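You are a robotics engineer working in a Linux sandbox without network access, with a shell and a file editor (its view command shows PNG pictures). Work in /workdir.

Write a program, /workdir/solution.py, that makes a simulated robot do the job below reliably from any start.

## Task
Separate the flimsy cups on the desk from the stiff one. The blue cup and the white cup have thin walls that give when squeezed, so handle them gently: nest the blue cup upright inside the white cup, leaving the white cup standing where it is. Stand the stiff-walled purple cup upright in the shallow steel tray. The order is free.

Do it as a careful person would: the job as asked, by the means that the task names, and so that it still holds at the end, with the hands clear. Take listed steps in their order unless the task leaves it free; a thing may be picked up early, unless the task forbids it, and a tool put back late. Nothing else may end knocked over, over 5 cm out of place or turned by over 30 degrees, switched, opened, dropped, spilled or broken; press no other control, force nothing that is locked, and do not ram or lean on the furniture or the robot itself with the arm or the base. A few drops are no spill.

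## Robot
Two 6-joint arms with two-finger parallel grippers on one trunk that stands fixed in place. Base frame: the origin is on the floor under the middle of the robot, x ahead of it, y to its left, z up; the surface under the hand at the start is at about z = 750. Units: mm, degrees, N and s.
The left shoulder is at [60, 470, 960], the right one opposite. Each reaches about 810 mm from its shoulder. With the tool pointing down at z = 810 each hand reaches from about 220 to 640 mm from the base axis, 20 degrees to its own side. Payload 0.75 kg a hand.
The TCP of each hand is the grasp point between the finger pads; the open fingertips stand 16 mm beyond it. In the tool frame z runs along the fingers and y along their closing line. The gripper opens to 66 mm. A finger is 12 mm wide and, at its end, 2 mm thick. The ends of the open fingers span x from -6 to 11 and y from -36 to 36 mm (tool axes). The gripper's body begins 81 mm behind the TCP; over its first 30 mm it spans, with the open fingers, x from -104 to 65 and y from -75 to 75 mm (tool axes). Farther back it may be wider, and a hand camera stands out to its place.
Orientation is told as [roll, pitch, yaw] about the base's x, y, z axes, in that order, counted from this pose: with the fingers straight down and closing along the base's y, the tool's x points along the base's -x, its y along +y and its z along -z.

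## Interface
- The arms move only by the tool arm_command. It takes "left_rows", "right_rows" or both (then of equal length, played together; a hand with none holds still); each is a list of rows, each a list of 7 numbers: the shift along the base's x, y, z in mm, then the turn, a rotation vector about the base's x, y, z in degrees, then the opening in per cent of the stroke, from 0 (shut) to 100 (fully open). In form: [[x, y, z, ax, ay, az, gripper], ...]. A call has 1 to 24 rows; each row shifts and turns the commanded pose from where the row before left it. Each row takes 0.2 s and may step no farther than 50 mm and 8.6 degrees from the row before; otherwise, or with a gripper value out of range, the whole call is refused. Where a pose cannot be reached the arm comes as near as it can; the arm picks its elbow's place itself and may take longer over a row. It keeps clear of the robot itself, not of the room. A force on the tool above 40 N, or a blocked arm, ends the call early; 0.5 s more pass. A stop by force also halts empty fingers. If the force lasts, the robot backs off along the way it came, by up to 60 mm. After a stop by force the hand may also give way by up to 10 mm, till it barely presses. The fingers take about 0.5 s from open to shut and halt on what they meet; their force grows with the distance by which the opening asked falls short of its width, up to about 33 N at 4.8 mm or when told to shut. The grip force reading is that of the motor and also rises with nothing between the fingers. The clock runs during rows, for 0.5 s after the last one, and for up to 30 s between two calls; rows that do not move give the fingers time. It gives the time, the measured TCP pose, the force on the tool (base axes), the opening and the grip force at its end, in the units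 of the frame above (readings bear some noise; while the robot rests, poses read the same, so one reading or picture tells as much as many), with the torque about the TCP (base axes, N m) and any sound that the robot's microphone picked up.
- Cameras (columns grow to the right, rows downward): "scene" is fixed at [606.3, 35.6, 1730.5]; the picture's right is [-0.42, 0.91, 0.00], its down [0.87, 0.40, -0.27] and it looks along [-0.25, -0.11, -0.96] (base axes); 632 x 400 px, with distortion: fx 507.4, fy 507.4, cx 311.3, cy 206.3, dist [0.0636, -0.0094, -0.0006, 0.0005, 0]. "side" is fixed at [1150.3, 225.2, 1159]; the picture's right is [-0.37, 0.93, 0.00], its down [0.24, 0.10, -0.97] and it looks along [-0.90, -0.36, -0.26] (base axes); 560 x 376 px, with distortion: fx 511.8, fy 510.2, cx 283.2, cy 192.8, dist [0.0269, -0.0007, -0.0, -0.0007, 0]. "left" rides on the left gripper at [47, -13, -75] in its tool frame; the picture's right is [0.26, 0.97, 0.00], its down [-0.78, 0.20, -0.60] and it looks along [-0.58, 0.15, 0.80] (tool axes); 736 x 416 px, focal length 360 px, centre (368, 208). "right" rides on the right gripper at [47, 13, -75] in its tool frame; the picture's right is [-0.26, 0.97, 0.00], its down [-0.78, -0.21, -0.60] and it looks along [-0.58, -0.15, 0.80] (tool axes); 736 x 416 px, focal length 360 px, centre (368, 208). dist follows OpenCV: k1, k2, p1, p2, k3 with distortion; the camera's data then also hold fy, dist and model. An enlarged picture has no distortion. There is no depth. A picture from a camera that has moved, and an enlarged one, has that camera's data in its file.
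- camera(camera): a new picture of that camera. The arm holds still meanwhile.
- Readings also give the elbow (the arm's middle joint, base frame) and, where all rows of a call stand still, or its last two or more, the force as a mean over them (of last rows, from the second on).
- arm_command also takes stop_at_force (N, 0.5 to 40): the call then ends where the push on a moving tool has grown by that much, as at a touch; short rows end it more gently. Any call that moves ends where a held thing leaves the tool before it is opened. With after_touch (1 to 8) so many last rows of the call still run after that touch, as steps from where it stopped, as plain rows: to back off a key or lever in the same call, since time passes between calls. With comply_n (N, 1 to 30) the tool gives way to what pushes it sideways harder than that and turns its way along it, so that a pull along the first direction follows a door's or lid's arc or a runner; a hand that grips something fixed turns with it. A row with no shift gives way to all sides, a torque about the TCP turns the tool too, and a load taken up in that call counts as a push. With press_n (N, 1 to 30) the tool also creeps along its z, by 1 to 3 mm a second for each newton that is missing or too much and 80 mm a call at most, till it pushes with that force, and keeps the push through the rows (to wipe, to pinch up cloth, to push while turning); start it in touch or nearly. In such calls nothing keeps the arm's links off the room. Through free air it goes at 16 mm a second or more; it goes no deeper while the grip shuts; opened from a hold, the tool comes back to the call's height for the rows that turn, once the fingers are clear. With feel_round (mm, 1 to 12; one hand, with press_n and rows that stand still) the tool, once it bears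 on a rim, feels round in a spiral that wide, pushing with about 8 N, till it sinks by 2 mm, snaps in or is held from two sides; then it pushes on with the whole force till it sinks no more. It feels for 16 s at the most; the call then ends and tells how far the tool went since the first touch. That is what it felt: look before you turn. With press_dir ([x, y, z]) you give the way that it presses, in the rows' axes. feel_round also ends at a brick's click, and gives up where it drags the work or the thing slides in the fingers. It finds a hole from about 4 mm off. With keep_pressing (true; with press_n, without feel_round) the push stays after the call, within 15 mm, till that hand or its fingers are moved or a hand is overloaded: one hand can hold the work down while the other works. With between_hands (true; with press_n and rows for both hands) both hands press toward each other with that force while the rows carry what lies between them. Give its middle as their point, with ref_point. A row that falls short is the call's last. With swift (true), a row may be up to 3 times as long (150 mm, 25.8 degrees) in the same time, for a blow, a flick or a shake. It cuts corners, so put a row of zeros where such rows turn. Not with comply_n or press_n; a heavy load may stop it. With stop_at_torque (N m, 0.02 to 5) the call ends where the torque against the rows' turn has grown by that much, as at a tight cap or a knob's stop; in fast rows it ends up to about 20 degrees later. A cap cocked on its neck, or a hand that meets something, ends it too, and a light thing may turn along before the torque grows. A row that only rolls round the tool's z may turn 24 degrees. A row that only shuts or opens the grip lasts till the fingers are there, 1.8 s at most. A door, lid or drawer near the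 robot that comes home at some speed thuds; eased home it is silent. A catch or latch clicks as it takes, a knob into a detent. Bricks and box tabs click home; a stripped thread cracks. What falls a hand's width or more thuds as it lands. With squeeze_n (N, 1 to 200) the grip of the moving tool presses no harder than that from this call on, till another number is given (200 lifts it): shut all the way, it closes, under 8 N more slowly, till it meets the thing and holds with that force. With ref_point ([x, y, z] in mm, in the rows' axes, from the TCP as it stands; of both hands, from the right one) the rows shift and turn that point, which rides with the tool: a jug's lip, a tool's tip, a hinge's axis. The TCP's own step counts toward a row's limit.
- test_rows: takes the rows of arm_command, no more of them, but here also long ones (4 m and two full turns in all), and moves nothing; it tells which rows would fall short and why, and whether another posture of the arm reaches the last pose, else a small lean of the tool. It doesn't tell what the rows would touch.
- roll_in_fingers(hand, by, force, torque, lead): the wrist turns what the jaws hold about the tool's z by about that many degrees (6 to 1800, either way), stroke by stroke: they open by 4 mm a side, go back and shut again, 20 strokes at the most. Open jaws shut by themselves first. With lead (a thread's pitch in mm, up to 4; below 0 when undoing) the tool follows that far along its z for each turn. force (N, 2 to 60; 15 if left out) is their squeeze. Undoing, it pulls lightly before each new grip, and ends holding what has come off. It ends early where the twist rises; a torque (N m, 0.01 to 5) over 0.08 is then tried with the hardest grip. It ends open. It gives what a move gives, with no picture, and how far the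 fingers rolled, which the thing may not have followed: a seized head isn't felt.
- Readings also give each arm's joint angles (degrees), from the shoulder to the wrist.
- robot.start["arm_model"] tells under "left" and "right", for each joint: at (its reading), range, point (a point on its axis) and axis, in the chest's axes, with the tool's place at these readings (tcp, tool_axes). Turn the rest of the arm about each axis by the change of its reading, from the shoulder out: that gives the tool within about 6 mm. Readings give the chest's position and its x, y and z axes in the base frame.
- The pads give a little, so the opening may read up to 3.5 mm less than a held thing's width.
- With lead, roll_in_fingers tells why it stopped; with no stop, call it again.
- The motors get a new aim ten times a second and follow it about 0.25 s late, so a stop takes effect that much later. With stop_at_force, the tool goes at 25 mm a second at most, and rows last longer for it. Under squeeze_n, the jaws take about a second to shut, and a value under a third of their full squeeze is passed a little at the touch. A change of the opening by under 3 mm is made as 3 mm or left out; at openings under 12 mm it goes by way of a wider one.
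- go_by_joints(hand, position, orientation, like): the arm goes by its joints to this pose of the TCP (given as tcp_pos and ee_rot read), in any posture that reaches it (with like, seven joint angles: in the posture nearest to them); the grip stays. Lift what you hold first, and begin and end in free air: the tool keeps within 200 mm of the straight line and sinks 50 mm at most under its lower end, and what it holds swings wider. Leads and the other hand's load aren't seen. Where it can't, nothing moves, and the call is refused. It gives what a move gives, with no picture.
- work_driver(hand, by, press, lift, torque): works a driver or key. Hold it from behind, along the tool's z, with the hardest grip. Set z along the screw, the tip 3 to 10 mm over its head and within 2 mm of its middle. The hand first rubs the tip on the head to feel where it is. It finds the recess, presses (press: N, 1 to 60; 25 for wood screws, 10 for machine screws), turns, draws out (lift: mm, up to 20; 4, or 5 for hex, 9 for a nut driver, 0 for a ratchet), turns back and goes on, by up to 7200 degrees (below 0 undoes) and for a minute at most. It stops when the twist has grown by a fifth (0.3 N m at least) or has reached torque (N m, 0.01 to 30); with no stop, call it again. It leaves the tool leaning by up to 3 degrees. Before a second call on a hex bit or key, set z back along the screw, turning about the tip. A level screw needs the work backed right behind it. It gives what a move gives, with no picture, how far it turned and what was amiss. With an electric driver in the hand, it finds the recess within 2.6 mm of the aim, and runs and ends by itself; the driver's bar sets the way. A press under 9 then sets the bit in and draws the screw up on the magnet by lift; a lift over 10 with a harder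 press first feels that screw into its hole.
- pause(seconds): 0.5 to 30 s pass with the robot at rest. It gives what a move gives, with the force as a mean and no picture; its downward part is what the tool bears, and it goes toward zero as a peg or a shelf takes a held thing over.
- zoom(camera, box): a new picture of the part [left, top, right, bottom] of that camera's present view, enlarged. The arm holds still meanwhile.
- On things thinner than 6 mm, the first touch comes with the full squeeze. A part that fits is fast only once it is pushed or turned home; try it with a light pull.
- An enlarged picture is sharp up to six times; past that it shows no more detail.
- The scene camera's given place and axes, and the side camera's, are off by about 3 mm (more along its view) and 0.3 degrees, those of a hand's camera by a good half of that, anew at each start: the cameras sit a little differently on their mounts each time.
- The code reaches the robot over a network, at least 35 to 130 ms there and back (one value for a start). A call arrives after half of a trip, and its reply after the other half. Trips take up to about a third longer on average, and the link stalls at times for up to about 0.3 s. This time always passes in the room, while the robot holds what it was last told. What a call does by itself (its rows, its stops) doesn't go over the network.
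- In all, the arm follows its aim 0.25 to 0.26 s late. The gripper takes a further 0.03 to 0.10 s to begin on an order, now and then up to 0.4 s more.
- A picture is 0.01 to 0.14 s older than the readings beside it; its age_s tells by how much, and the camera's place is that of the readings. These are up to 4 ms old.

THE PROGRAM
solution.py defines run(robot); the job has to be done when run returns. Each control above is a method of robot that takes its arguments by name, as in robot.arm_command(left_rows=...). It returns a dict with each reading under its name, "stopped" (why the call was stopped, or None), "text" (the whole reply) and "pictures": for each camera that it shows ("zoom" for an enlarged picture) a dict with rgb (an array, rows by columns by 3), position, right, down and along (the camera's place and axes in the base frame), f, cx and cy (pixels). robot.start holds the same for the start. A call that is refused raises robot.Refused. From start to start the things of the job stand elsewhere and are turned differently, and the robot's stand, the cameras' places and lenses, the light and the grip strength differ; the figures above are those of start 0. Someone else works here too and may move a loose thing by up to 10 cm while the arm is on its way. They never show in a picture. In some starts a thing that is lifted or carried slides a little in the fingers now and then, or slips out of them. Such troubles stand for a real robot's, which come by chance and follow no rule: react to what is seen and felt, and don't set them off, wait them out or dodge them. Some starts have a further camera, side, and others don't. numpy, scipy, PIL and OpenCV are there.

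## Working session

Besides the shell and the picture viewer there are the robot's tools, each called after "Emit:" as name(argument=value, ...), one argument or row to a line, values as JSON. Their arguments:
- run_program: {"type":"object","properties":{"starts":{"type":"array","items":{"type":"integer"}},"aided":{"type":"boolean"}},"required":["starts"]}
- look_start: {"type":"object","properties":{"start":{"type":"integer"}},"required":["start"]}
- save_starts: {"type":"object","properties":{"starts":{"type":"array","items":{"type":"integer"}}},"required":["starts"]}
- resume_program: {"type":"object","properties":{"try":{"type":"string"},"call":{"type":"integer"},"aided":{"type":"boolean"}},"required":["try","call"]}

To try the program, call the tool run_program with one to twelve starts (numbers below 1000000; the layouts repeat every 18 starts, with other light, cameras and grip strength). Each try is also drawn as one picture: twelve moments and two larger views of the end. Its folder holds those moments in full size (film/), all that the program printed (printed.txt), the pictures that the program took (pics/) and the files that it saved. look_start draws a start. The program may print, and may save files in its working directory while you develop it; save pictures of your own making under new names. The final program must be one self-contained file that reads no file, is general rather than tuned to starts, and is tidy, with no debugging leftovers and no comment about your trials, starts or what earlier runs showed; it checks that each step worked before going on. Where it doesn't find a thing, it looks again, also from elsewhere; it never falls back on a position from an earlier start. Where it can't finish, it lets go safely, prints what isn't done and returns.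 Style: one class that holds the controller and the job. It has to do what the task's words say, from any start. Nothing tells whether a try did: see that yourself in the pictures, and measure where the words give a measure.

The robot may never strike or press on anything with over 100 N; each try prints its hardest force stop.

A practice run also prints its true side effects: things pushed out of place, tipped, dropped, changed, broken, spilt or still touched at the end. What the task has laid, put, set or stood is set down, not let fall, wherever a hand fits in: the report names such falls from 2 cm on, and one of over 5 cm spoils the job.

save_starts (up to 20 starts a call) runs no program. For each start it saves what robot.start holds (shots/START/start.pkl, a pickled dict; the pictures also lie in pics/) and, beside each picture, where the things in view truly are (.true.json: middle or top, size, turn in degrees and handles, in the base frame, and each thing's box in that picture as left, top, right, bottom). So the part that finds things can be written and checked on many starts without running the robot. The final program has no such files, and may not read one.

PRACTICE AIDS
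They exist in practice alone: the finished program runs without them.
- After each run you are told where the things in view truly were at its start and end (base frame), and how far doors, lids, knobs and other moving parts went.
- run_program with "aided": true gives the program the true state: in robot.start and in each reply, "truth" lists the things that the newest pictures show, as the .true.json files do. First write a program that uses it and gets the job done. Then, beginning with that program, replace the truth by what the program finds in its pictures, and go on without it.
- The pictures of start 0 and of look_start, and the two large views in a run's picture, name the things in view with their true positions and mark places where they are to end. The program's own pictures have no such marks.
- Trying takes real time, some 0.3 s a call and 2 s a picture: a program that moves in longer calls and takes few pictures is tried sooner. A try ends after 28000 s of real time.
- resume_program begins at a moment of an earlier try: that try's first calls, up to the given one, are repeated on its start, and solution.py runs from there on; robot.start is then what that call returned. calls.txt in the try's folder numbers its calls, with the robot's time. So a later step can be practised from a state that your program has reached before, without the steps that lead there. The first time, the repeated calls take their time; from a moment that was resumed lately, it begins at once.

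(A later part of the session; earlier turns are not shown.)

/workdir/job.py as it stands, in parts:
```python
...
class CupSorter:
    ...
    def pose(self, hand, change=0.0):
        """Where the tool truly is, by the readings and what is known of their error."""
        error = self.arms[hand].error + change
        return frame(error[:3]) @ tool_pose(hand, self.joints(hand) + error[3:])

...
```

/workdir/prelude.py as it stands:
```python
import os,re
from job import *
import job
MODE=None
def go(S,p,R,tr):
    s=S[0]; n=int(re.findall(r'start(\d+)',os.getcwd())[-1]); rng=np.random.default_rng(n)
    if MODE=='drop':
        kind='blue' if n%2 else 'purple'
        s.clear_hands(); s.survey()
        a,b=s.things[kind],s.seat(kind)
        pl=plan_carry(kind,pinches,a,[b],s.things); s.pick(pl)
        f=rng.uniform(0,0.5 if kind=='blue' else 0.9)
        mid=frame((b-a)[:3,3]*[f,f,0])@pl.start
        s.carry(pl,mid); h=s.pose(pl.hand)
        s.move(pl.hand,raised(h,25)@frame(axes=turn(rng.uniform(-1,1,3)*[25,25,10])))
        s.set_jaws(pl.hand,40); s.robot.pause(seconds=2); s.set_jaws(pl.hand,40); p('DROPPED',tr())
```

```bash
cd /workdir && cut -c1-190 runs/015_start55555/log.txt | grep -v "cal " | head -60
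```

```text
  90.8 swing c4 l [ 271.8  392.9 1093.8] err [-2.5  0.8 -0.8] q [-20 -26 109   0  97  -1] op 66.0 B[447, -147, 779]t84y-1 W[626, -52, 793]t0y-147 P[359, 50, 792]t0y-170 
  91.9 swing c5 r [ 271.8 -392.9 1093.8] err [-1.3  0.   1.1] q [ 20 -25 108   0  97   0] op 66.0 
  91.9   f00 c7 white step [ 4.5 19.7 -1.   0.  -0.  -0. ] hits 111 share 0.83 mid [624.5 -50.3 791.5] tilt 0.0 
  91.9 find scene white True (array([624.4, -50.6, 792.5]), 0)
  91.9   f01 c9 tray step [-4.   2.7  5.7  0.  -0.  -2.6] hits 92 share 0.96 mid [359.   48.  764.7] tilt 0.0 
  91.9 find scene tray True (array([357.7,  50.1, 759. ]), 0)
  91.9   f02 c11 blue step [ -5.  -21.    1.2  -0.1  -0.1   0. ] hits 58 share 0.43 mid [ 445.  -161.   793.7] tilt 0.1 
  91.9   f03 c12 blue step [ -3.1   2.5 -12.7 -14.4   0.1  -0.3] hits 109 share 0.91 mid [ 444.9 -145.5  774.9] tilt 84.4 
  91.9   f04 c13 blue step [ -2.9   2.4 -16.5  15.6  -0.   -0.2] hits 109 share 0.91 mid [ 445.1 -145.6  775.2] tilt 84.4 
  91.9   f05 c14 blue step [ -2.7   6.  -20.9 -44.    0.3  -0.2] hits 105 share 0.88 mid [ 445.3 -145.9  777.5] tilt 84.0 
  91.9   f06 c15 blue step [-0.3 -2.1 -4.1 -1.6  0.1 -0.8] hits 66 share 0.56 mid [ 447.8 -146.1  787.5] tilt 98.4 
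  91.9   f07 c16 blue step [-0.8 -1.5 -1.1 -1.4 -5.2 -1.9] hits 50 share 0.35 mid [ 451.2 -133.4  797.2] tilt 19.4 
  91.9   f08 c17 blue step [-0.5 -2.1  0.  28.3 -0.2 -0.7] hits 67 share 0.56 mid [ 447.5 -146.1  787.7] tilt 98.3 
  91.9 find scene blue True (array([ 445.7, -146.7,  780.5]), 84)
  91.9   f09 c19 purple step [ 7.1  0.9  4.4  0.  -0.  -0. ] hits 111 share 0.73 mid [357.1  50.9 791.9] tilt 0.0 
  91.9 find scene purple True (array([356.1,  52.7, 787.5]), 0)
  91.9 PLAN blue white right side 1 lean 55 cost 112 [ 445.7 -146.7  780.5] [0.  1.  0.1] -> [624.4 -50.6 825.5] [0. 0. 1.]
 105.9 swing c21 l [ 528.6  255.1 1096.3] err [ -1.1   2.1 -13.8] q [-15  24  57 -26  89  63] op 66.0 T[361, 49, 759]t0y165 
 105.9   f10 c22 white step [-2.   1.4 -7.2  1.2 -0.  -1.6] hits 133 share 0.94 mid [612.  -45.1 777.2] tilt 1.3 
 105.9   f11 c23 white step [ 0.5 -2.4 -0.1  0.2  0.1 -0.2] hits 130 share 0.93 mid [623.  -52.  790.6] tilt 0.3 
 105.9   f12 c24 white step [-0.3 -1.8 -1.8  0.   0.   0. ] hits 134 share 0.95 mid [624.  -52.4 790.7] tilt 0.0 
 113.2 swing c26 r [413.  -61.9 940. ] err [ -3.1  -2.9 -11.2] q [ 61  54  35 -34 106 -17] op 66.0 
 114.6 move c27 r [413.  -61.9 877. ] err [0.  2.4 0.5] q [ 61  57  41 -34  99 -12] op 66.0 
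 114.6   f13 c28 blue step [ -3.2 -11.   -4.1   3.8   1.7  -2.8] hits 78 share 0.85 mid [ 433.3 -150.3  768.5] tilt 80.6 
 116.5 move c29 r [430.7 -70.6 842.4] err [ 1.7 -0.1 -2.6] q [ 57  57  47 -29  92  -9] op 66.0 
 116.5   f14 c30 blue step [ 0.2  0.8  0.4  0.1 -0.1  0.3] hits 81 share 0.87 mid [ 446.6 -145.3  781. ] tilt 84.3 
 119.8 move c32 r [474.5 -72.5 801.5] err [-0.2 -1.7  0.6] q [ 53  68  32 -30  93 -14] op 27.0 
 119.8   f15 c33 blue step [-0.6  0.3 -0.3  0.2  0.1  0.1] hits 33 share 0.82 mid [ 445.  -145.9  779.8] tilt 84.2 
 126.7 move c39 r [ 474.4 -104.4  798.4] err [0.1 1.4 2.4] q [ 52  59  50 -30  84 -10] op 27.0 
 129.2 jaws r 0 6.0 7.8 B[446, -148, 779]t83y0 
 132.2 move c41 r [ 474.6 -103.1  947. ] err [0.2 0.4 1.1] q [ 52  51  37 -31 101 -22] op 5.7 B[444, -144, 925]t80y-3 
 136.8 swing c42 r [626.8 -82.1 947. ] err [ 5.9 -0.5 -0.8] q [ 41  45  58 -49  40  79] op 5.2 B[634, -49, 908]t8y-60 
 137.7 move c43 r [626.8 -82.1 947. ] err [0.5 0.3 1.9] q [ 41  43  60 -48  39  79] op 5.2 B[628, -47, 911]t9y-59 
 137.7   f16 c44 blue step [ 2.2  1.3  4.9  8.1 -2.5  0. ] hits 116 share 0.83 mid [627.6 -49.  909.8] tilt 8.8 B[627, -47, 911]t9y-59 
 137.7   WATCH blue [627.6 -49.  909.8] 8.8 grip [  1.9 -26.9   0.8]
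 137.7   f17 c45 white step [ 1.4 -0.8 -0.   0.  -0.  -0. ] hits 92 share 0.72 mid [625.8 -51.4 792.5] tilt 0.0 
 140.8 move c47 r [627.7 -78.3 928.8] err [ 0.2  0.2 -0.8] q [ 42  49  51 -44  47  68] op 5.2 B[626, -50, 885]t0y-59 
 140.8   f18 c48 blue step [ 1.3 -1.7 -2.  -0.1 -0.1  0. ] hits 98 share 0.94 mid [627.3 -53.  882.6] tilt 0.3 B[627, -50, 885]t0y-59 
 140.8   WATCH blue [627.3 -53.  882.6] 0.3 grip [  0.7 -25.3   2.7]
 142.3 move c49 r [626.4 -76.7 930.7] err [ 1.3  0.2 -0.6] q [ 42  49  51 -44  47  67] op 5.2 B[626, -48, 887]t1y-59 
 142.3   f19 c50 blue step [-0.4  0.9  0.6  0.1  0.   0. ] hits 101 share 0.90 mid [626.5 -50.5 885.3] tilt 0.3 
 142.3   WATCH blue [626.5 -50.5 885.3] 0.3 grip [  1.  -26.2   2.2]
 144.4 move c51 r [626.8 -77.6 914.2] err [0.2 1.  1.9] q [ 42  50  53 -46  46  71] op 5.2 B[626, -48, 874]t0y-59 
 144.4   f20 c52 blue step [ 0.4 -0.9 -0.7 -0.   0.  -0. ] hits 90 share 0.95 mid [626.5 -51.  870.9] tilt 0.3 
 144.4   WATCH blue [626.5 -51.  870.9] 0.3 grip [  0.7 -25.3   2.8]
 144.4   f21 c53 white step [ 1.9 -2.7 -1.8 -0.   0.   0. ] hits 63 share 0.63 mid [626.3 -53.3 790.8] tilt 0.0 B[626, -48, 873]t0y-59 
 146.8 move c54 r [626.5 -76.7 886.8] err [ 0.3 -0.6  1.2] q [ 42  52  55 -49  43  75] op 5.2 B[626, -49, 845]t0y-59 W[626, -51, 793]t0y-146 
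 148.5 move c55 r [626.5 -76.7 871.8] err [-0.7 -0.8 -1.8] q [ 42  53  56 -51  42  78] op 5.2 B[625, -49, 827]t0y-59 W[625, -49, 793]t0y-143 
 149.8 jaws r 25 16.1 0.1 B[624, -49, 825]t0y-60 W[624, -49, 793]t0y-141 
 151.4 move c57 r [626.2 -74.  897.7] err [-2.3 -0.4 -8.2] q [ 43  52  53 -46  46  72] op 16.1 
 151.4 TRANSFER ok blue
 155.2 swing c58 l [ 271.8  392.9 1093.8] err [ 2.5 -0.1 16. ] q [-20 -26 106   1  98   0] op 66.0 
 156.5 move c59 r [623.8 -74.3 940. ] err [ 0.3  0.9 -0. ] q [ 43  50  48 -41  51  64] op 16.1 
 161.9 swing c60 r [ 271.8 -392.9 1093.8] err [-3.2  4.3 19.1] q [ 20 -27 106   2  97  -1] op 65.8 
 161.9   f22 c62 white step [-4.4 22.7  2.7 -0.   0.   0. ] hits 42 share 0.29 mid [760.6 127.7 795.2] tilt 0.0 
 161.9   f23 c63 white step [-22.3  22.6   3.4  -0.   -0.   -0. ] hits 55 share 0.37 mid [422.7 -17.4 795.9] tilt 0.0 
 161.9   f24 c64 white step [10.1 29.4  0.6 -0.   0.   0. ] hits 44 share 0.00 mid [360.1   9.4 793.1] tilt 0.0 
 161.9   f25 c65 white step [28.5 14.8  2.7  0.  -0.  -0. ] hits 41 share 0.29 mid [613.5 -55.2 795.2] tilt 0.0 
 161.9 find scene white False 
 161.9   f26 c66 blue step [-1.7  3.5 -2.7 -0.   0.   0. ] hits 78 share 0.93 mid [622.7 -47.1 822.8] tilt 0.0 
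```

View /workdir/runs/015_start55555/film.png

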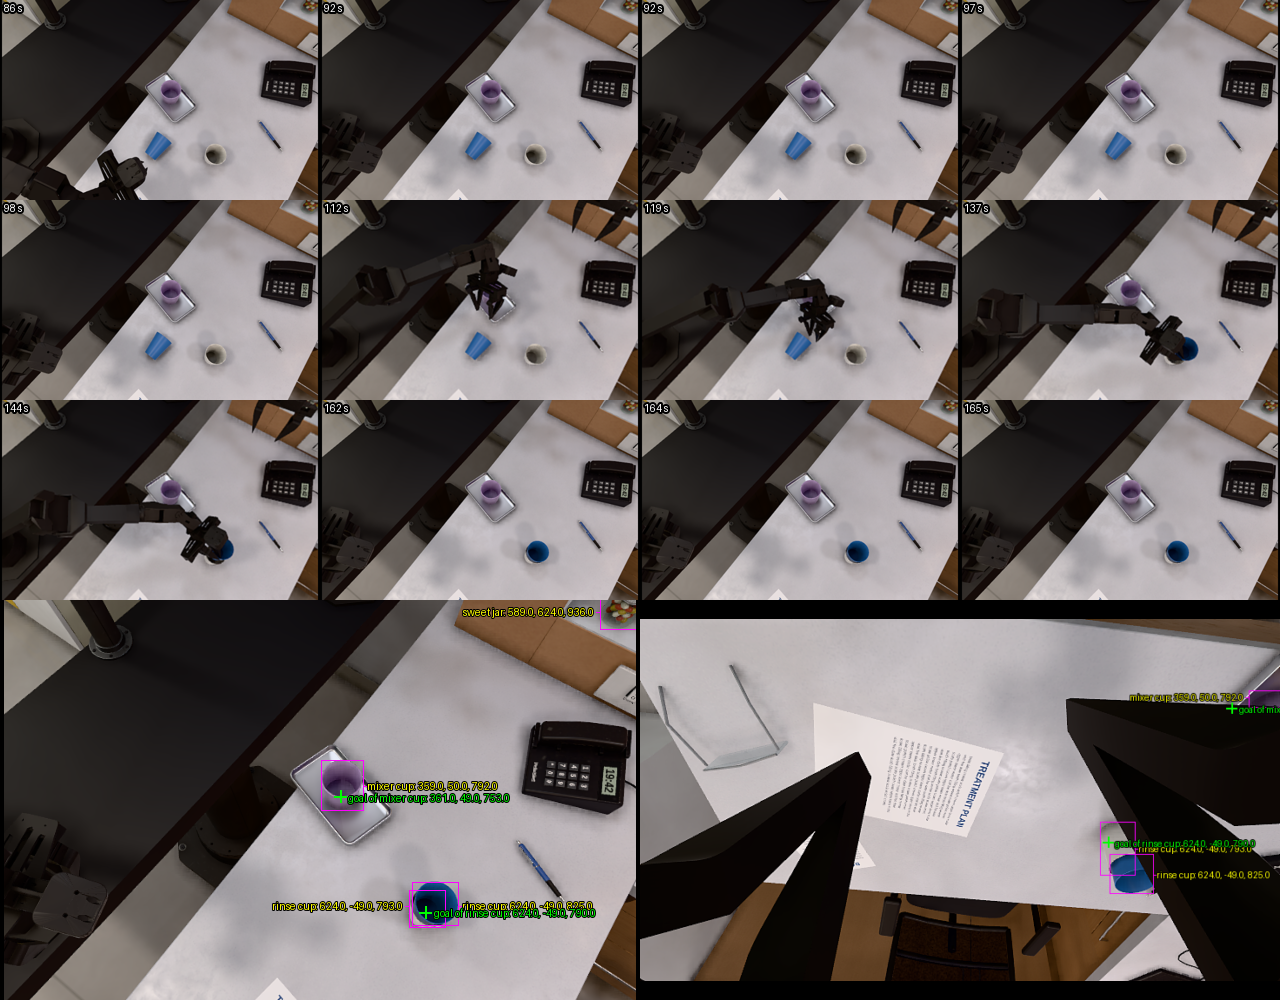

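```bash
cd /workdir && sed -i "s/^MODE=None/MODE='drop'/" prelude.py; for k in white tray blue purple; do echo -n "$k: "; grep -h -B1 "find scene $k True" runs/01[012]*/log.txt | grep -oE "share [0-9.]+" | sort | cut -c7- | awk '{a[NR]=$1} END{print NR,a[1],a[2],a[3],a[5],a[10],a[int(NR/2)]}'; done; grep -h -B4 "find scene white False" runs/01[012]*/log.txt | grep -oE "share [0-9.]+" | sort | tail -4
```

```text
white: 68 0.76 0.79 0.80 0.82 0.84 0.98
tray: 88 0.79 0.81 0.84 0.95 0.96 1.00
blue: 62 0.76 0.79 0.81 0.83 0.85 0.91
purple: 83 0.71 0.72 0.73 0.73 0.76 0.82
share 0.37
share 0.37
share 0.38
share 0.41
```

Emit:
run_program(
  starts=[201,202,203,204,205,206,207,208],
  aided=true,
)

```text
start 201: the program ran to its end; ended at 228 s after 178 calls; force stops 0; side effects: none; picture: runs/016_start201/film.png
truly, at the start (base frame, mm): rinse cup middle [446.0, -144.0, 793.0], turned 85.0 degrees; rinse cup middle [580.0, -59.0, 793.0], turned 80.0 degrees; mixer cup middle [559.0, 100.0, 788.0], turned -107.0 degrees; instrument tray top [357.0, 59.0, 753.0], turned 81.0 degrees; instrument tray middle [357.0, 59.0, 759.0], turned 81.0 degrees
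truly, at the end (base frame, mm): rinse cup middle [580.0, -50.0, 825.0], turned 127.0 degrees; rinse cup middle [580.0, -50.0, 793.0], turned 63.0 degrees; mixer cup middle [356.0, 59.0, 792.0], turned -155.0 degrees; instrument tray top [357.0, 59.0, 753.0], turned 81.0 degrees
truly, parts that move: desk phone zero key slides from 0 (shut) to 2 (open) mm: -0 at the start, -0 to -0 on the way, -0 at the end; desk phone nine key slides from 0 (shut) to 2 (open) mm: -0 at the start, -0 to -0 on the way, -0 at the end

start 202: the program ran to its end; ended at 259 s after 210 calls; force stops 0; side effects: none; picture: runs/016_start202/film.png
truly, at the start (base frame, mm): rinse cup middle [469.0, -115.0, 793.0], turned 21.0 degrees; rinse cup middle [631.0, 109.0, 793.0], turned 11.0 degrees; mixer cup middle [526.0, 254.0, 788.0], turned 159.0 degrees; instrument tray top [427.0, 76.0, 753.0], turned -84.0 degrees; instrument tray middle [427.0, 76.0, 759.0], turned -84.0 degrees; desk phone zero key middle [702.0, 366.0, 781.0], slid to -0.0 (shut 0.0, open 2.0); handset middle [705.0, 459.0, 808.0], turned -66.0 degrees; sweet jar middle [614.0, 654.0, 936.0], turned -86.0 degrees; desk phone nine key middle [728.0, 355.0, 786.0], slid to -0.0 (shut 0.0, open 2.0); desk phone middle [730.0, 416.0, 785.0], turned -66.0 degrees; pen middle [750.0, 245.0, 755.0], turned -21.0 degrees
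truly, at the end (base frame, mm): rinse cup middle [628.0, 102.0, 826.0], turned 18.0 degrees; rinse cup middle [628.0, 103.0, 793.0], turned 12.0 degrees; mixer cup middle [426.0, 76.0, 792.0], turned 157.0 degrees; instrument tray top [427.0, 76.0, 753.0], turned -84.0 degrees
truly, parts that move: desk phone zero key slides from 0 (shut) to 2 (open) mm: -0 at the start, -0 to -0 on the way, -0 at the end; desk phone nine key slides from 0 (shut) to 2 (open) mm: -0 at the start, -0 to -0 on the way, -0 at the end; cove light switch turns from -9 (shut) to 9 (open) degrees: 9 at the start, 9 to 9 on the way, 9 at the end; wall spot switch turns from -9 (shut) to 9 (open) degrees: 9 at the start, 9 to 9 on the way, 9 at the end
Starting over: stopped in row 11 (left hand): the held thing left the tool; the commanded pose is now the measured one

start 203: the program ran to its end; ended at 468 s after 406 calls; force stops 0; side effects: cup tipped; picture: runs/016_start203/film.png
truly, at the start (base frame, mm): rinse cup middle [609.0, -150.0, 793.0], turned 35.0 degrees; rinse cup middle [716.0, -148.0, 793.0], turned -15.0 degrees; mixer cup middle [655.0, 247.0, 788.0], turned 6.0 degrees; instrument tray top [572.0, 7.0, 753.0], turned -21.0 degrees; safety glasses middle [535.0, -705.0, 770.0], turned 115.0 degrees; instrument tray middle [572.0, 7.0, 759.0], turned -21.0 degrees
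truly, at the end (base frame, mm): rinse cup middle [361.0, -89.0, 778.0], turned -53.0 degrees; rinse cup middle [724.0, -136.0, 793.0], turned -36.0 degrees; mixer cup middle [570.0, 5.0, 792.0], turned 10.0 degrees; instrument tray top [572.0, 7.0, 753.0], turned -21.0 degrees; instrument tray middle [572.0, 7.0, 759.0], turned -21.0 degrees; desk phone zero key middle [666.0, 367.0, 781.0], slid to -0.0 (shut 0.0, open 2.0); desk phone nine key middle [692.0, 357.0, 786.0], slid to -0.0 (shut 0.0, open 2.0); desk phone middle [692.0, 417.0, 785.0], turned -65.0 degrees; handset middle [667.0, 460.0, 808.0], turned -64.0 degrees; pen middle [856.0, 201.0, 755.0], turned -20.0 degrees
truly, parts that move: desk phone zero key slides from 0 (shut) to 2 (open) mm: -0 at the start, -0 to -0 on the way, -0 at the end; desk phone nine key slides from 0 (shut) to 2 (open) mm: -0 at the start, -0 to -0 on the way, -0 at the end; wall spot switch turns from -9 (shut) to 9 (open) degrees: 9 at the start, 9 to 9 on the way, 9 at the end
Starting over: the fingers missed the blue cup
Starting over: the fingers missed the blue cup
Starting over: the fingers missed the blue cup
Starting over: the fingers missed the blue cup
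Starting over: the blue cup is not seen where it was
Starting over: the white cup is not seen where it was
Starting over: the blue cup is not seen where it was
Starting over: the white cup is not seen where it was
Starting over: the blue cup is not seen where it was
Not done: the blue cup is not seen upright in the white cup.

start 204: the program ran to its end; ended at 318 s after 279 calls; force stops 0; side effects: mix cup tipped; mix cup was dropped, not set down; mixer cup was let fall 6 cm into its place; picture: runs/016_start204/film.png
truly, at the start (base frame, mm): rinse cup middle [673.0, -156.0, 793.0], turned 163.0 degrees; rinse cup middle [519.0, -176.0, 793.0], turned -83.0 degrees; mixer cup middle [514.0, 263.0, 788.0], turned -102.0 degrees; instrument tray top [357.0, 90.0, 753.0], turned -76.0 degrees; safety glasses middle [531.0, -721.0, 770.0], turned 114.0 degrees; instrument tray middle [357.0, 90.0, 759.0], turned -76.0 degrees
truly, at the end (base frame, mm): rinse cup middle [524.0, -175.0, 828.0], turned -174.0 degrees; rinse cup middle [524.0, -175.0, 793.0], turned -85.0 degrees; mixer cup middle [353.0, 257.0, 786.0], turned 176.0 degrees; instrument tray top [357.0, 90.0, 753.0], turned -76.0 degrees; sweet jar middle [595.0, 636.0, 936.0], turned -86.0 degrees
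truly, parts that move: desk phone zero key slides from 0 (shut) to 2 (open) mm: -0 at the start, -0 to -0 on the way, -0 at the end; desk phone nine key slides from 0 (shut) to 2 (open) mm: -0 at the start, -0 to -0 on the way, -0 at the end
Starting over: the steel tray is not seen where it was
Starting over: the steel tray is not seen where it was
Starting over: the steel tray is not seen where it was
Starting over: the steel tray is not seen where it was
Starting over: the steel tray is not seen where it was
Starting over: the steel tray is not seen where it was
Starting over: the steel tray is not seen where it was
Starting over: the steel tray is not seen where it was
Starting over: the steel tray is not seen where it was
Not done: the purple cup is not seen upright in the steel tray.

start 205: the program ran to its end; ended at 170 s after 147 calls; force stops 0; side effects: none; picture: runs/016_start205/film.png
truly, at the start (base frame, mm): rinse cup middle [445.0, -240.0, 793.0], turned -2.0 degrees; rinse cup middle [626.0, -52.0, 793.0], turned -147.0 degrees; mixer cup middle [561.0, 153.0, 788.0], turned -143.0 degrees; instrument tray top [361.0, 49.0, 753.0], turned 165.0 degrees; instrument tray middle [361.0, 49.0, 759.0], turned 165.0 degrees
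truly, at the end (base frame, mm): rinse cup middle [623.0, -49.0, 828.0], turned 122.0 degrees; rinse cup middle [623.0, -49.0, 793.0], turned -146.0 degrees; mixer cup middle [358.0, 49.0, 792.0], turned -169.0 degrees; instrument tray top [361.0, 49.0, 753.0], turned 165.0 degrees; sweet jar middle [589.0, 624.0, 936.0], turned -88.0 degrees
truly, parts that move: desk phone zero key slides from 0 (shut) to 2 (open) mm: -0 at the start, -0 to -0 on the way, -0 at the end; desk phone nine key slides from 0 (shut) to 2 (open) mm: -0 at the start, -0 to -0 on the way, -0 at the end; cove light switch turns from -9 (shut) to 9 (open) degrees: 9 at the start, 9 to 9 on the way, 9 at the end

start 206: the program ran to its end; ended at 171 s after 135 calls; force stops 0; side effects: none; picture: runs/016_start206/film.png
truly, at the start (base frame, mm): rinse cup middle [451.0, -209.0, 793.0], turned -42.0 degrees; rinse cup middle [675.0, -163.0, 793.0], turned -95.0 degrees; mixer cup middle [561.0, 223.0, 788.0], turned -28.0 degrees; instrument tray top [512.0, 79.0, 753.0], turned 179.0 degrees; instrument tray middle [512.0, 79.0, 759.0], turned 179.0 degrees
truly, at the end (base frame, mm): rinse cup middle [675.0, -162.0, 828.0], turned -147.0 degrees; rinse cup middle [675.0, -162.0, 793.0], turned -96.0 degrees; mixer cup middle [510.0, 81.0, 792.0], turned -132.0 degrees; instrument tray top [511.0, 79.0, 753.0], turned 179.0 degrees
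truly, parts that move: desk phone zero key slides from 0 (shut) to 2 (open) mm: -0 at the start, -0 to -0 on the way, -0 at the end; desk phone nine key slides from 0 (shut) to 2 (open) mm: -0 at the start, -0 to -0 on the way, -0 at the end; wall spot switch turns from -9 (shut) to 9 (open) degrees: 9 at the start, 9 to 9 on the way, 9 at the end

start 207: the program ran to its end; ended at 453 s after 302 calls; force stops 19, the hardest at 46 N; side effects: cup tipped; cup tipped; cup broken; cup was pushed out of place; cup is still touched; picture: runs/016_start207/film.png
truly, at the start (base frame, mm): rinse cup middle [560.0, 18.0, 793.0], turned 7.0 degrees; rinse cup middle [576.0, 162.0, 793.0], turned 3.0 degrees; mixer cup middle [412.0, 391.0, 788.0], turned -175.0 degrees; instrument tray top [351.0, 142.0, 753.0], turned 85.0 degrees; safety glasses middle [508.0, -632.0, 770.0], turned 113.0 degrees; instrument tray middle [351.0, 142.0, 759.0], turned 85.0 degrees; treatment plan sheet middle [587.0, -363.0, 750.0], its own corners [[465.0, -497.0, 750.0], [673.0, -523.0, 751.0], [710.0, -228.0, 751.0], [501.0, -202.0, 750.0]], 100% lying open; desk phone zero key middle [676.0, 434.0, 781.0], slid to -0.0 (shut 0.0, open 2.0); sweet jar middle [591.0, 724.0, 936.0], turned -87.0 degrees; handset middle [680.0, 527.0, 808.0], turned -66.0 degrees
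truly, at the end (base frame, mm): rinse cup middle [527.0, 170.0, 831.0], turned 128.0 degrees; rinse cup middle [608.0, 175.0, 774.0], turned 79.0 degrees; mixer cup middle [348.0, 140.0, 792.0], turned 151.0 degrees; instrument tray top [351.0, 142.0, 753.0], turned 85.0 degrees; instrument tray middle [351.0, 142.0, 759.0], turned 85.0 degrees; pen middle [722.0, 328.0, 755.0], turned -22.0 degrees; desk phone zero key middle [676.0, 434.0, 781.0], slid to -0.0 (shut 0.0, open 2.0); desk phone nine key middle [702.0, 423.0, 786.0], slid to -0.0 (shut 0.0, open 2.0); treatment plan sheet middle [587.0, -363.0, 750.0], its own corners [[465.0, -497.0, 750.0], [673.0, -523.0, 751.0], [710.0, -228.0, 751.0], [501.0, -202.0, 750.0]], 100% lying open; desk phone middle [704.0, 484.0, 785.0], turned -67.0 degrees; handset middle [680.0, 527.0, 808.0], turned -66.0 degrees
truly, parts that move: desk phone zero key slides from 0 (shut) to 2 (open) mm: -0 at the start, -0 to -0 on the way, -0 at the end; desk phone nine key slides from 0 (shut) to 2 (open) mm: -0 at the start, -0 to -0 on the way, -0 at the end; cove light switch turns from -9 (shut) to 9 (open) degrees: 9 at the start, 9 to 9 on the way, 9 at the end; wall spot switch turns from -9 (shut) to 9 (open) degrees: 9 at the start, 9 to 9 on the way, 9 at the end
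 row 18 (left hand): the force on the tool passed its limit at 43 N (the readings are from after the stop); the commanded pose is now the measured one
Starting over: stopped in row 18 (left hand): the force on the tool passed its limit at 46 N (the readings are from after the stop); the commanded pose is now the measured one
Starting over: stopped in row 18 (left hand): the force on the tool passed its limit at 40 N (the readings are from after the stop); the commanded pose is now the measured one
Starting over: stopped in row 18 (left hand): the force on the tool passed its limit at 44 N (the readings are from after the stop); the commanded pose is now the measured one
Starting over: stopped in row 18 (left hand): the force on the tool passed its limit at 43 N (the readings are from after the stop); the commanded pose is now the measured one
Starting over: stopped in row 18 (left hand): the force on the tool passed its limit at 43 N (the readings are from after the stop); the commanded pose is now the measured one
Starting over: stopped in row 18 (left hand): the force on the tool passed its limit at 42 N (the readings are from after the stop); the commanded pose is now the measured one
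Starting over: stopped in row 18 (left hand): the force on the tool passed its limit at 43 N (the readings are from after the stop); the commanded pose is now the measured one
Starting over: stopped in row 18 (left hand): the force on the tool passed its limit at 42 N (the readings are from after the stop); the commanded pose is now the measured one
Starting over: stopped in row 17 (left hand): the force on the tool passed its limit at 40 N (the readings are from after the stop); the commanded pose is now the measured one
Starting over: stopped in row 18 (left hand): the force on the tool passed its limit at 40 N (the readings are from after the stop); the commanded pose is now the measured one
Starting over: stopped in row 18 (left hand): the force on the tool passed its limit at 40 N (the readings are from after the stop); the commanded pose is now the measured one
Starting over: stopped in row 18 (left hand): the force on the tool passed its limit at 41 N (the readings are from after the stop); the commanded pose is now the measured one
Starting over: stopped in row 17 (left hand): the force on the tool passed its limit at 40 N (the readings are from after the stop); the commanded pose is now the measured one
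Not done: the blue cup is not seen upright in the white cup.

start 208: the program ran to its end; ended at 199 s after 173 calls; force stops 0; side effects: mixer cup was let fall 5 cm into its place; picture: runs/016_start208/film.png
truly, at the start (base frame, mm): rinse cup middle [599.0, -180.0, 793.0], turned -79.0 degrees; rinse cup middle [611.0, -73.0, 793.0], turned 109.0 degrees; mixer cup middle [571.0, 81.0, 788.0], turned 33.0 degrees; instrument tray top [413.0, -37.0, 753.0], turned 106.0 degrees; instrument tray middle [413.0, -37.0, 759.0], turned 106.0 degrees; safety glasses middle [566.0, -709.0, 770.0], turned 113.0 degrees
truly, at the end (base frame, mm): rinse cup middle [614.0, -76.0, 825.0], turned -95.0 degrees; rinse cup middle [614.0, -76.0, 793.0], turned 112.0 degrees; mixer cup middle [413.0, -34.0, 792.0], turned -114.0 degrees; instrument tray top [413.0, -37.0, 753.0], turned 106.0 degrees
truly, parts that move: desk phone zero key slides from 0 (shut) to 2 (open) mm: -0 at the start, -0 to -0 on the way, -0 at the end; desk phone nine key slides from 0 (shut) to 2 (open) mm: -0 at the start, -0 to -0 on the way, -0 at the end
Starting over: stopped in row 9 (right hand): the held thing left the tool; the commanded pose is now the measured one
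```

```bash
cd /workdir && cat > sm.sh <<'E'
for d in "$@"; do echo "== $d"; grep -E "DROPPED|PLAN|jaws|transfer RAISED|STOP|Trace|Error" $d/log.txt | sed 's/the commanded pose.*one//; s/(the readings.*stop)//; s/  */ /g' | cut -c1-170 | head -${N:-14}; done
E
N=12 bash sm.sh runs/016_start20{1,2,4,5,6,7,8}; N=20 bash sm.sh runs/016_start203
```

```text
== runs/016_start201
 24.4 jaws r 0 3.8 5.7 B[447, -144, 794]t2y85 
 31.7 jaws r 40 26.7 0.1 B[470, -4, 779]t83y18 W[583, -49, 793]t0y66 
 35.6 jaws r 40 26.7 0.1 B[472, -3, 779]t84y18 
 35.6 DROPPED 
 36.9 jaws r 40.0 26.7 0.0 
 43.8 PLAN purple tray left side -1 lean 16 cost 10 [561.9 103.6 787.5] [0. 0. 1.] -> [359.4 63.7 790.5] [0. 0. 1.]
 73.6 jaws l 0 2.2 22.7 P[564, 97, 790]t3y-99 
 89.4 jaws l 25 16.2 0.0 P[356, 59, 792]t0y-155 
 101.4 PLAN blue desk left side -1 lean 45 cost 42 [475.5 0.9 779.6] [-0.3 0.9 0.1] -> [475.5 0.9 792.5] [0. 0. 1.]
 137.4 jaws l 0 8.5 4.0 B[472, -3, 779]t84y16 
 157.4 jaws l 25 16.3 0.0 B[467, -6, 793]t0y142 
 169.0 PLAN blue white right side 1 lean 36 cost 19 [469.4 -2.7 792.5] [0. 0. 1.] -> [585.6 -45.6 825.5] [0. 0. 1.]
== runs/016_start202
 27.0 jaws l 0 2.1 17.7 P[525, 254, 788]t0y158 
 34.5 jaws l 40 26.0 0.0 P[429, 349, 786]t86y-158 
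 38.3 jaws l 40 26.0 0.2 P[427, 350, 786]t86y-158 
 38.3 DROPPED 
 39.4 jaws l 40.0 26.0 0.0 
 48.4 PLAN purple tray left side -1 lean 50 cost 36 [423.5 347. 787.5] [-0.4 0.9 0.1] -> [423.3 75. 790.5] [0. 0. 1.]
 80.9 jaws l 0 7.8 19.6 
 80.9 STOP 73 stopped in row 11 (left hand): the held thing left the tool; 
 84.0 transfer RAISED stopped in row 11 (left hand): the held thing left the tool; 
 85.2 jaws l 25 16.0 0.0 P[432, 256, 786]t87y-126 
 97.2 PLAN purple desk left side 0 lean 90 cost 4 [428.8 253.8 788.3] [ 0.8 -0.6 0. ] -> [428.8 253.8 786.6] [-0.5 -0.9 0.1]
 118.2 jaws l 0 60.0 8.3 P[433, 257, 786]t87y-127 
== runs/016_start204
 25.9 jaws l 0 4.1 20.1 P[517, 261, 788]t1y-98 
 34.8 jaws l 40 25.9 0.1 P[350, 259, 786]t86y-175 
 38.6 jaws l 40 25.9 0.1 P[353, 257, 786]t87y176 
 38.6 DROPPED 
 39.9 jaws l 40.0 25.9 0.1 
 46.4 PLAN purple tray left side -1 lean 55 cost 65 [356.5 256.6 788.1] [-0.2 -1. 0. ] -> [223.4 499.8 790.5] [0. 0. 1.]
 62.5 transfer RAISED the steel tray is not seen where it was 
 69.5 PLAN purple tray left side -1 lean 55 cost 65 [356.5 256.7 788.1] [-0.2 -1. 0. ] -> [223.3 500.8 790.5] [0. 0. 1.]
 85.3 transfer RAISED the steel tray is not seen where it was 
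 92.2 PLAN purple tray left side -1 lean 55 cost 65 [356.5 256.6 788.1] [-0.2 -1. 0. ] -> [223.3 500.7 790.5] [0. 0. 1.]
 108.2 transfer RAISED the steel tray is not seen where it was 
 115.1 PLAN purple tray left side -1 lean 55 cost 65 [356.4 256.6 788.1] [-0.2 -1. 0. ] -> [223.3 500.8 790.5] [0. 0. 1.]
== runs/016_start205
 23.6 jaws r 0 7.6 11.4 B[445, -241, 793]t1y-1 
 32.9 jaws r 40 26.4 0.1 B[485, -270, 779]t84y-15 
 36.6 jaws r 40 26.4 0.2 
 36.6 DROPPED 
 37.8 jaws r 40.0 26.4 0.1 
 46.8 PLAN purple tray left side -1 lean 11 cost 6 [560.4 153.3 787.5] [0. 0. 1.] -> [359. 51.3 790.5] [0. 0. 1.]
 74.5 jaws l 0 4.0 20.2 P[568, 151, 788]t0y-132 
 87.4 jaws l 25 16.2 0.1 P[358, 49, 792]t0y-169 
 99.7 PLAN blue white right side 1 lean 45 cost 33 [ 482.3 -268.7 780.3] [-0.3 -1. 0.1] -> [624.4 -52.1 825.5] [0. 0. 1.]
 128.0 jaws r 0 6.3 7.4 B[486, -270, 780]t82y-15 
 156.0 jaws r 25 16.2 0.1 B[622, -49, 828]t0y122 
== runs/016_start206
 24.9 jaws l 0 3.9 20.4 P[560, 221, 788]t1y-29 
 32.6 jaws l 40 26.9 0.2 P[490, 51, 798]t72y-70 T[511, 79, 759]t0y179 
 36.5 jaws l 40 26.9 0.1 P[478, 55, 797]t72y-47 
 36.5 DROPPED 
 37.7 jaws l 40.0 26.9 0.0 
 46.9 PLAN purple tray left side -1 lean 45 cost 32 [478.5 59. 793.6] [-0.3 -0.9 0.3] -> [511.4 83.6 790.5] [0. 0. 1.]
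 77.0 jaws l 0 2.7 20.3 P[479, 54, 798]t69y-52 
 96.9 jaws l 25 16.8 0.1 
 109.8 PLAN blue white right side 1 lean 40 cost 27 [ 453.7 -204.6 792.5] [0. 0. 1.] -> [ 677.4 -157.6 825.5] [0. 0. 1.]
 134.3 jaws r 0 5.9 5.3 B[449, -208, 793]t0y-46 
 155.2 jaws r 25 16.8 0.1 B[675, -162, 828]t0y-147 W[675, -162, 793]t0y-96 
== runs/016_start207
 27.4 jaws l 0 2.8 7.2 B[559, 15, 794]t3y9 
 34.4 jaws l 40 26.9 0.1 B[495, 107, 778]t84y44 
 38.2 jaws l 40 26.9 0.1 
 38.2 DROPPED 
 39.5 jaws l 40.0 26.9 0.0 
 47.4 PLAN purple tray left side -1 lean 11 cost 6 [407.2 395.5 787.6] [0. 0. 1.] -> [344.7 147.4 790.5] [0. 0. 1.]
 76.9 jaws l 0 1.8 20.6 P[413, 388, 788]t0y-176 
 92.5 jaws l 25 16.8 0.0 P[348, 140, 792]t0y151 
 103.5 PLAN blue white left side -1 lean 55 cost 61 [488.8 110.7 780. ] [-0.7 0.7 0.1] -> [570.2 166.3 825.5] [0. 0. 1.]
 135.2 jaws l 0 7.1 7.1 B[493, 104, 781]t87y43 
 135.2 STOP 113 stopped in row 9 (left hand): the held thing left the tool; 
 138.0 transfer RAISED stopped in row 9 (left hand): the held thing left the tool; 
== runs/016_start208
 25.3 jaws l 0 3.2 19.9 P[574, 76, 791]t6y40 
 34.9 jaws l 40 26.7 0.1 P[402, -121, 798]t71y-38 
 38.6 jaws l 40 26.7 0.0 P[402, -121, 798]t71y-39 
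 38.6 DROPPED 
 39.8 jaws l 40.0 26.7 0.1 
 46.3 PLAN purple tray right side 1 lean 45 cost 40 [ 402. -119.6 793.5] [-0.7 -0.6 0.3] -> [415.9 -43.6 790.5] [0. 0. 1.]
 70.3 jaws r 0 6.1 19.5 P[400, -121, 799]t72y-33 
 70.3 STOP 65 stopped in row 9 (right hand): the held thing left the tool; 
 73.1 transfer RAISED stopped in row 9 (right hand): the held thing left the tool; 
 74.5 jaws r 25 15.9 0.1 P[409, -20, 790]t86y5 
 81.6 PLAN purple tray left side 1 lean 35 cost 43 [406.6 -17.5 788.5] [-0.1 1. 0. ] -> [413.9 -36.7 790.5] [0. 0. 1.]
 110.0 jaws l 0 5.5 20.4 P[403, -20, 792]t88y7 
== runs/016_start203
 26.0 jaws r 0 9.9 13.4 B[613, -155, 794]t4y33 
 33.4 jaws r 40 27.0 0.0 B[430, -71, 779]t84y-30 W[724, -136, 793]t0y-36 
 37.3 jaws r 40 27.0 0.1 B[338, 19, 779]t83y144 
 37.3 DROPPED 
 38.5 jaws r 40.0 27.0 0.1 B[339, 17, 779]t84y139 
 47.6 PLAN purple tray left side -1 lean 40 cost 24 [658.1 245.1 787.5] [-0. 0. 1.] -> [574.5 6.5 790.5] [0. 0. 1.]
 76.3 jaws l 0 4.0 20.7 P[654, 247, 788]t1y4 
 89.2 jaws l 25 16.4 0.2 P[570, 5, 792]t0y10 
 100.8 PLAN blue white right side 1 lean 55 cost 72 [343.5 16.5 780.5] [-0.9 -0.5 0.1] -> [ 726.3 -136.5 825.5] [0. 0. 1.]
 140.8 jaws r 0 0.0 0.1 
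 140.8 transfer RAISED the fingers missed the blue cup 
 143.0 jaws r 25 16.1 0.1 
 157.9 PLAN blue white right side 1 lean 55 cost 61 [344. 15.6 780.9] [-0.9 -0.5 0.1] -> [ 726.3 -136.5 825.5] [0. 0. 1.]
 197.8 jaws r 0 0.0 0.1 
 197.8 transfer RAISED the fingers missed the blue cup 
 199.2 jaws r 25 16.1 0.0 
 210.9 PLAN blue white right side 1 lean 55 cost 71 [343.5 16.5 780.6] [-0.9 -0.5 0.1] -> [ 726.3 -136.5 825.5] [0. 0. 1.]
 251.4 jaws r 0 0.0 24.7 B[345, 4, 778]t83y130 
 251.4 transfer RAISED the fingers missed the blue cup 
 252.8 jaws r 25 16.1 0.0 B[373, -30, 779]t83y128 
```

View /workdir/runs/016_start207/film.png

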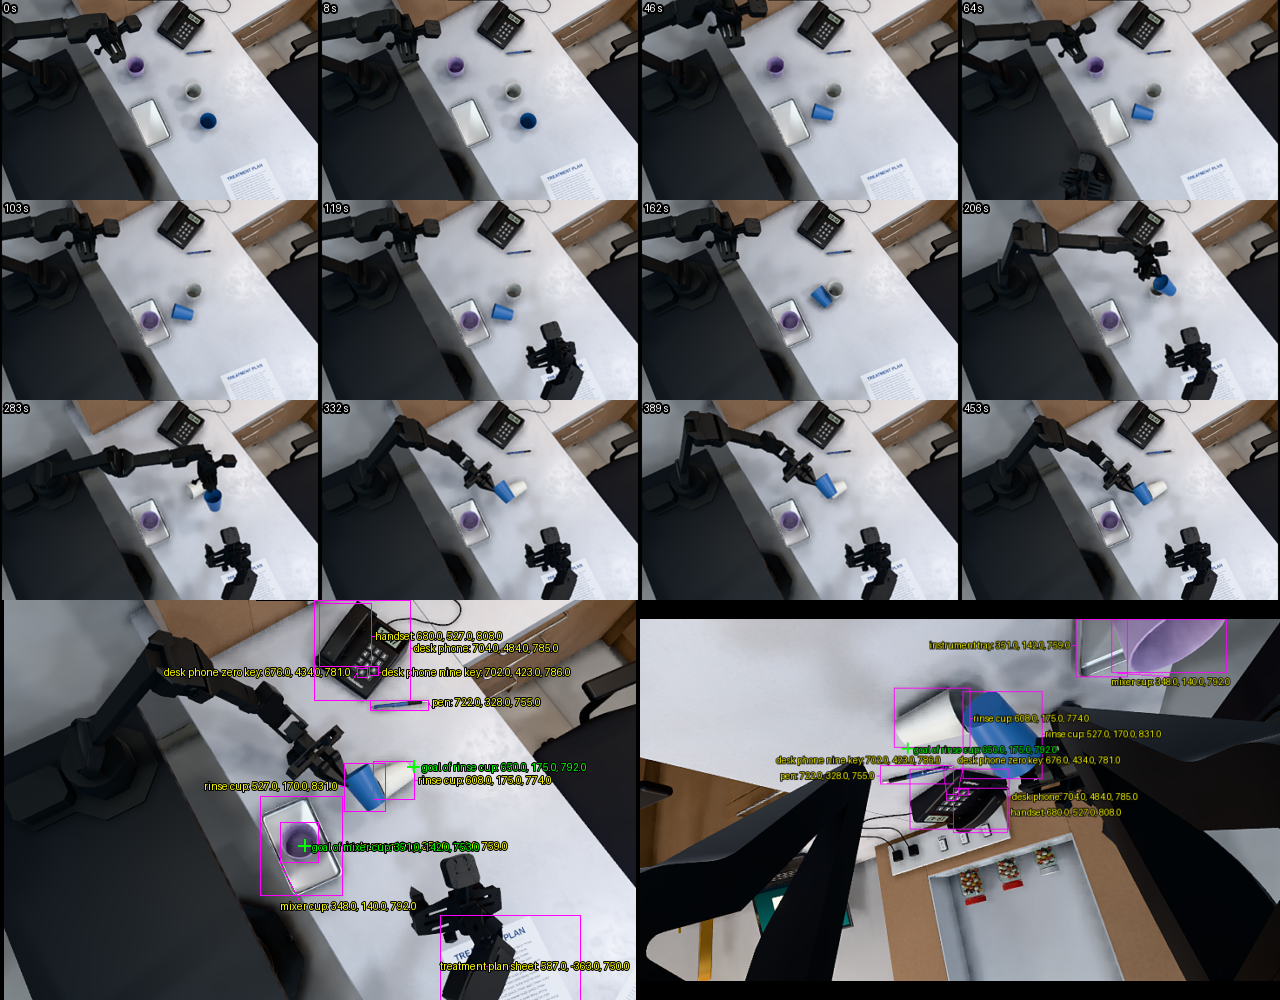

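```bash
cd /workdir && cat > solution.py <<'E'
def run(robot):
    h='left' if robot.start['left_opening']<20 else 'right'
    robot.camera(camera=h); robot.camera(camera='side')
    for i in range(8):
        r=robot.arm_command(**{h+'_rows':[[0,0,10,0,0,0,0]]*2})
        t=[t for t in r['truth'] if 'cup' in t['name'] and t['tilt']>20][:1]
        print(r['time'],r[h+'_tcp_pos'][2],r[h+'_opening'],r[h+'_grasp_force'],[(t['centre'],t['tilt']) for t in t],r['stopped'])
        if r['stopped']: break
E
sed -n '/STOP 113/,$p' runs/016_start207/log.txt | grep -E "PLAN|jaws|RAISED|STOP|WATCH|move|swing|find" | sed 's/the commanded pose.*one//; s/(the readings.*stop)//; s/  */ /g' | cut -c1-160 | head -48 | tail -41
```

```text
 150.2 jaws l 25 16.8 0.1 B[530, 169, 778]t84y171 W[588, 165, 793]t0y0 
 151.8 move c120 l [449.1 182.8 782.6] err [ 2.9 -2.3 0.5] q [-27 33 107 -61 26 69] op 16.8 
 154.3 move c121 l [452. 180.6 940. ] err [ 2.1 1. -0.9] q [-27 15 100 -35 44 37] op 16.8 
 157.5 swing c122 l [ 271.8 392.9 1093.8] err [ 2. 0.3 12.3] q [-20 -25 106 1 98 0] op 66.0 
 161.9 swing c123 r [ 271.8 -392.9 1093.8] err [ 0.2 -2.9 20.2] q [ 20 -26 105 -1 99 0] op 66.0 
 161.9 find scene white True (array([581.7, 168.4, 792.5]), 0)
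 161.9 find scene tray True (array([345.4, 146.6, 759. ]), 0)
 161.9 find scene blue True (array([524.7, 173.6, 779.5]), 83)
 161.9 find scene purple True (array([342.8, 145.9, 787.5]), 0)
 161.9 PLAN blue white left side -1 lean 45 cost 34 [524.7 173.6 779.5] [-0.2 1. 0.1] -> [581.6 168.4 825.5] [0. 0. 1.]
 173.5 swing c138 r [510.1 -68.8 989.3] err [ -5.7 -4.3 -20.8] q [ 33 34 64 30 61 -55] op 66.0 
 182.4 swing c144 l [492.1 259.5 940. ] err [-8.3 4.7 -9.9] q [-14 16 101 -40 52 -99] op 66.0 
 183.9 move c145 l [492.1 259.5 878.6] err [ 1.1 4.5 -0.9] q [-13 21 106 -49 42 -86] op 66.0 
 186.0 move c147 l [496.7 246.3 841.3] err [ 0.1 5.6 -3.3] q [-14 28 104 -57 38 -78] op 66.0 
 189.4 move c150 l [480.7 241.6 787.6] err [-0.7 0.4 -1.2] q [-15 33 108 -70 33 -64] op 26.9 
 192.8 move c153 l [486.3 210.3 783.8] err [ 1.2 0.1 -0. ] q [-19 36 103 -69 32 -69] op 26.9 
 195.7 jaws l 0 6.0 27.3 B[533, 170, 780]t81y157 W[591, 165, 793]t0y0 
 200.2 move c156 l [488.9 209.8 947. ] err [ 1.2 -2.3 5.4] q [-19 17 96 -45 47 -99] op 3.2 B[535, 175, 919]t45y97 W[596, 163, 793]t0y5 
 207.2 swing c158 l [604.5 189.9 947. ] err [-1.7 -0.6 -6.6] q [-19 31 80 -46 34 54] op 3.2 B[612, 136, 910]t42y-45 
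 208.4 move c159 l [604.5 189.9 947. ] err [ 1.3 0.8 -0. ] q [-19 31 77 -42 36 50] op 3.2 B[614, 138, 916]t41y-45 
 208.4 WATCH blue [611.3 147.9 913.2] 40.7 grip [-4.5 29.1 3.7]
 222.9 move c168 l [607.4 190. 931.7] err [-180.3 94.5 -51.3] q [-23 17 102 -10 57 23] op 3.0 B[412, 256, 832]t5y-45 W[611, 174, 778]t84y70 
 222.9 WATCH blue [404.9 265.5 826.6] 5.5 grip [-3.6 30.9 10.3]
 247.6 move c179 l [609.3 190.6 938.3] err [-15.9 -74.4 -17.8] q [-25 64 15 -30 86 -6] op 2.5 B[589, 64, 899]t24y-16 
 247.6 WATCH blue [587.4 72.7 897. ] 24.5 grip [-6.5 30.9 -4. ]
 253.1 move c186 l [607.3 192.6 924. ] err [-11.8 -74.8 -4.5] q [-25 64 15 -29 86 -6] op 2.5 B[592, 66, 898]t24y-16 
 253.1 WATCH blue [590.5 74.7 895.4] 24.7 grip [-6.4 30.1 -3.5]
 258.6 move c193 l [606.7 192. 924.5] err [ -7.8 -75. -3.2] q [-25 63 16 -29 84 -6] op 2.5 B[597, 65, 900]t24y-15 
 258.6 WATCH blue [595.8 73.6 897.8] 24.8 grip [-7.7 30.2 -4.1]
 264.3 move c200 l [605.9 193. 923.9] err [ -6.3 -75.2 -3.4] q [-25 64 14 -28 85 -6] op 2.5 B[597, 66, 899]t24y-16 
 264.3 WATCH blue [595.9 74.7 896.6] 24.6 grip [-7.1 30.3 -4. ]
 270.1 move c207 l [606.4 192.6 924. ] err [ -6.8 -75.1 -4.5] q [-25 64 15 -28 84 -7] op 2.5 B[597, 65, 895]t23y-16 
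 270.1 WATCH blue [594.1 72.7 893.5] 23.0 grip [-6.9 31.7 -1.7]
 275.6 move c214 l [607.5 193.5 926.3] err [ -1.3 -71.4 -5.7] q [-24 64 15 -29 84 -6] op 2.5 B[604, 69, 897]t24y-15 
 275.6 WATCH blue [603.3 77.9 894.7] 25.0 grip [-7.1 29.7 -1.3]
 281.2 move c221 l [605.9 192.2 926.7] err [ 3. -68.7 -8.4] q [-24 64 15 -28 83 -6] op 2.5 B[608, 70, 894]t24y-15 
 281.2 WATCH blue [606.7 79.8 892. ] 24.8 grip [-7.1 29.3 -1.2]
 281.2 transfer RAISED the blue cup could not be lined up 
 287.9 STOP 228 stopped in row 7 (left hand): the force on the tool passed its limit at 40 N ; 
 289.8 move RAISED stopped in row 7 (left hand): the force on the tool passed its limit at 40 N ; B[613, 111, 809]t56y17 W[608, 175, 773]t87y81 
 292.8 move c229 l [594.1 166.2 947. ] err [ 1.1 -1.7 -3.3] q [-19 32 86 -85 34 40] op 2.3 B[615, 110, 945]t55y17 W[608, 175, 774]t86y79 
```

Emit:
resume_program(
  try="016_start202",
  call=72,
  aided=true,
)

```text
start 202: the program ran to its end; ended at 87 s after 7 calls; force stops 0; side effects: mix cup tipped; mix cup was dropped, not set down; picture: runs/017_start202/film.png
truly, at the start (base frame, mm): rinse cup middle [469.0, -115.0, 793.0], turned 21.0 degrees; rinse cup middle [631.0, 109.0, 793.0], turned 11.0 degrees; mixer cup middle [526.0, 254.0, 788.0], turned 159.0 degrees; instrument tray top [427.0, 76.0, 753.0], turned -84.0 degrees; instrument tray middle [427.0, 76.0, 759.0], turned -84.0 degrees; desk phone zero key middle [702.0, 366.0, 781.0], slid to -0.0 (shut 0.0, open 2.0); handset middle [705.0, 459.0, 808.0], turned -66.0 degrees; sweet jar middle [614.0, 654.0, 936.0], turned -86.0 degrees; desk phone nine key middle [728.0, 355.0, 786.0], slid to -0.0 (shut 0.0, open 2.0); desk phone middle [730.0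, 416.0, 785.0], turned -66.0 degrees; pen middle [750.0, 245.0, 755.0], turned -21.0 degrees
truly, at the end (base frame, mm): rinse cup middle [469.0, -115.0, 793.0], turned 21.0 degrees; rinse cup middle [631.0, 109.0, 793.0], turned 11.0 degrees; mixer cup middle [9.0, 317.0, 62.0], turned 18.0 degrees; instrument tray top [427.0, 76.0, 753.0], turned -84.0 degrees; instrument tray middle [427.0, 76.0, 759.0], turned -84.0 degrees; desk phone zero key middle [702.0, 366.0, 781.0], slid to -0.0 (shut 0.0, open 2.0); handset middle [705.0, 459.0, 808.0], turned -66.0 degrees; desk phone nine key middle [728.0, 355.0, 786.0], slid to -0.0 (shut 0.0, open 2.0); sweet jar middle [614.0, 654.0, 936.0], turned -86.0 degrees; desk phone middle [730.0, 416.0, 785.0], turned -66.0 degrees; pen middle [750.0, 245.0, 755.0], turned -21.0 degrees; cove light switch middle [738.0, 593.0, 823.0], turned to 9.0 degrees (shut -9.0, open 9.0)
truly, parts that move: desk phone zero key slides from 0 (shut) to 2 (open) mm: -0 at the start, -0 to -0 on the way, -0 at the end; desk phone nine key slides from 0 (shut) to 2 (open) mm: -0 at the start, -0 to -0 on the way, -0 at the end; cove light switch turns from -9 (shut) to 9 (open) degrees: 9 at the start, 9 to 9 on the way, 9 at the end; wall spot switch turns from -9 (shut) to 9 (open) degrees: 9 at the start, 9 to 9 on the way, 9 at the end
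82.6 802.7 6.7 25.5 [([423.0, 351.0, 793.0], 86)] None
83.6 822.1 6.7 25.4 [([423.0, 351.0, 812.0], 86)] None
84.5 840.9 6.7 25.8 [([419.0, 350.0, 830.0], 86)] None
85.5 860.2 6.7 25.7 [([419.0, 350.0, 849.0], 86)] None
87.4 881.3 0.0 23.3 [([42.0, 298.0, 57.0], 121)] stopped in row 2 (left hand): the held thing left the tool; the commanded pose is now the measured one
```

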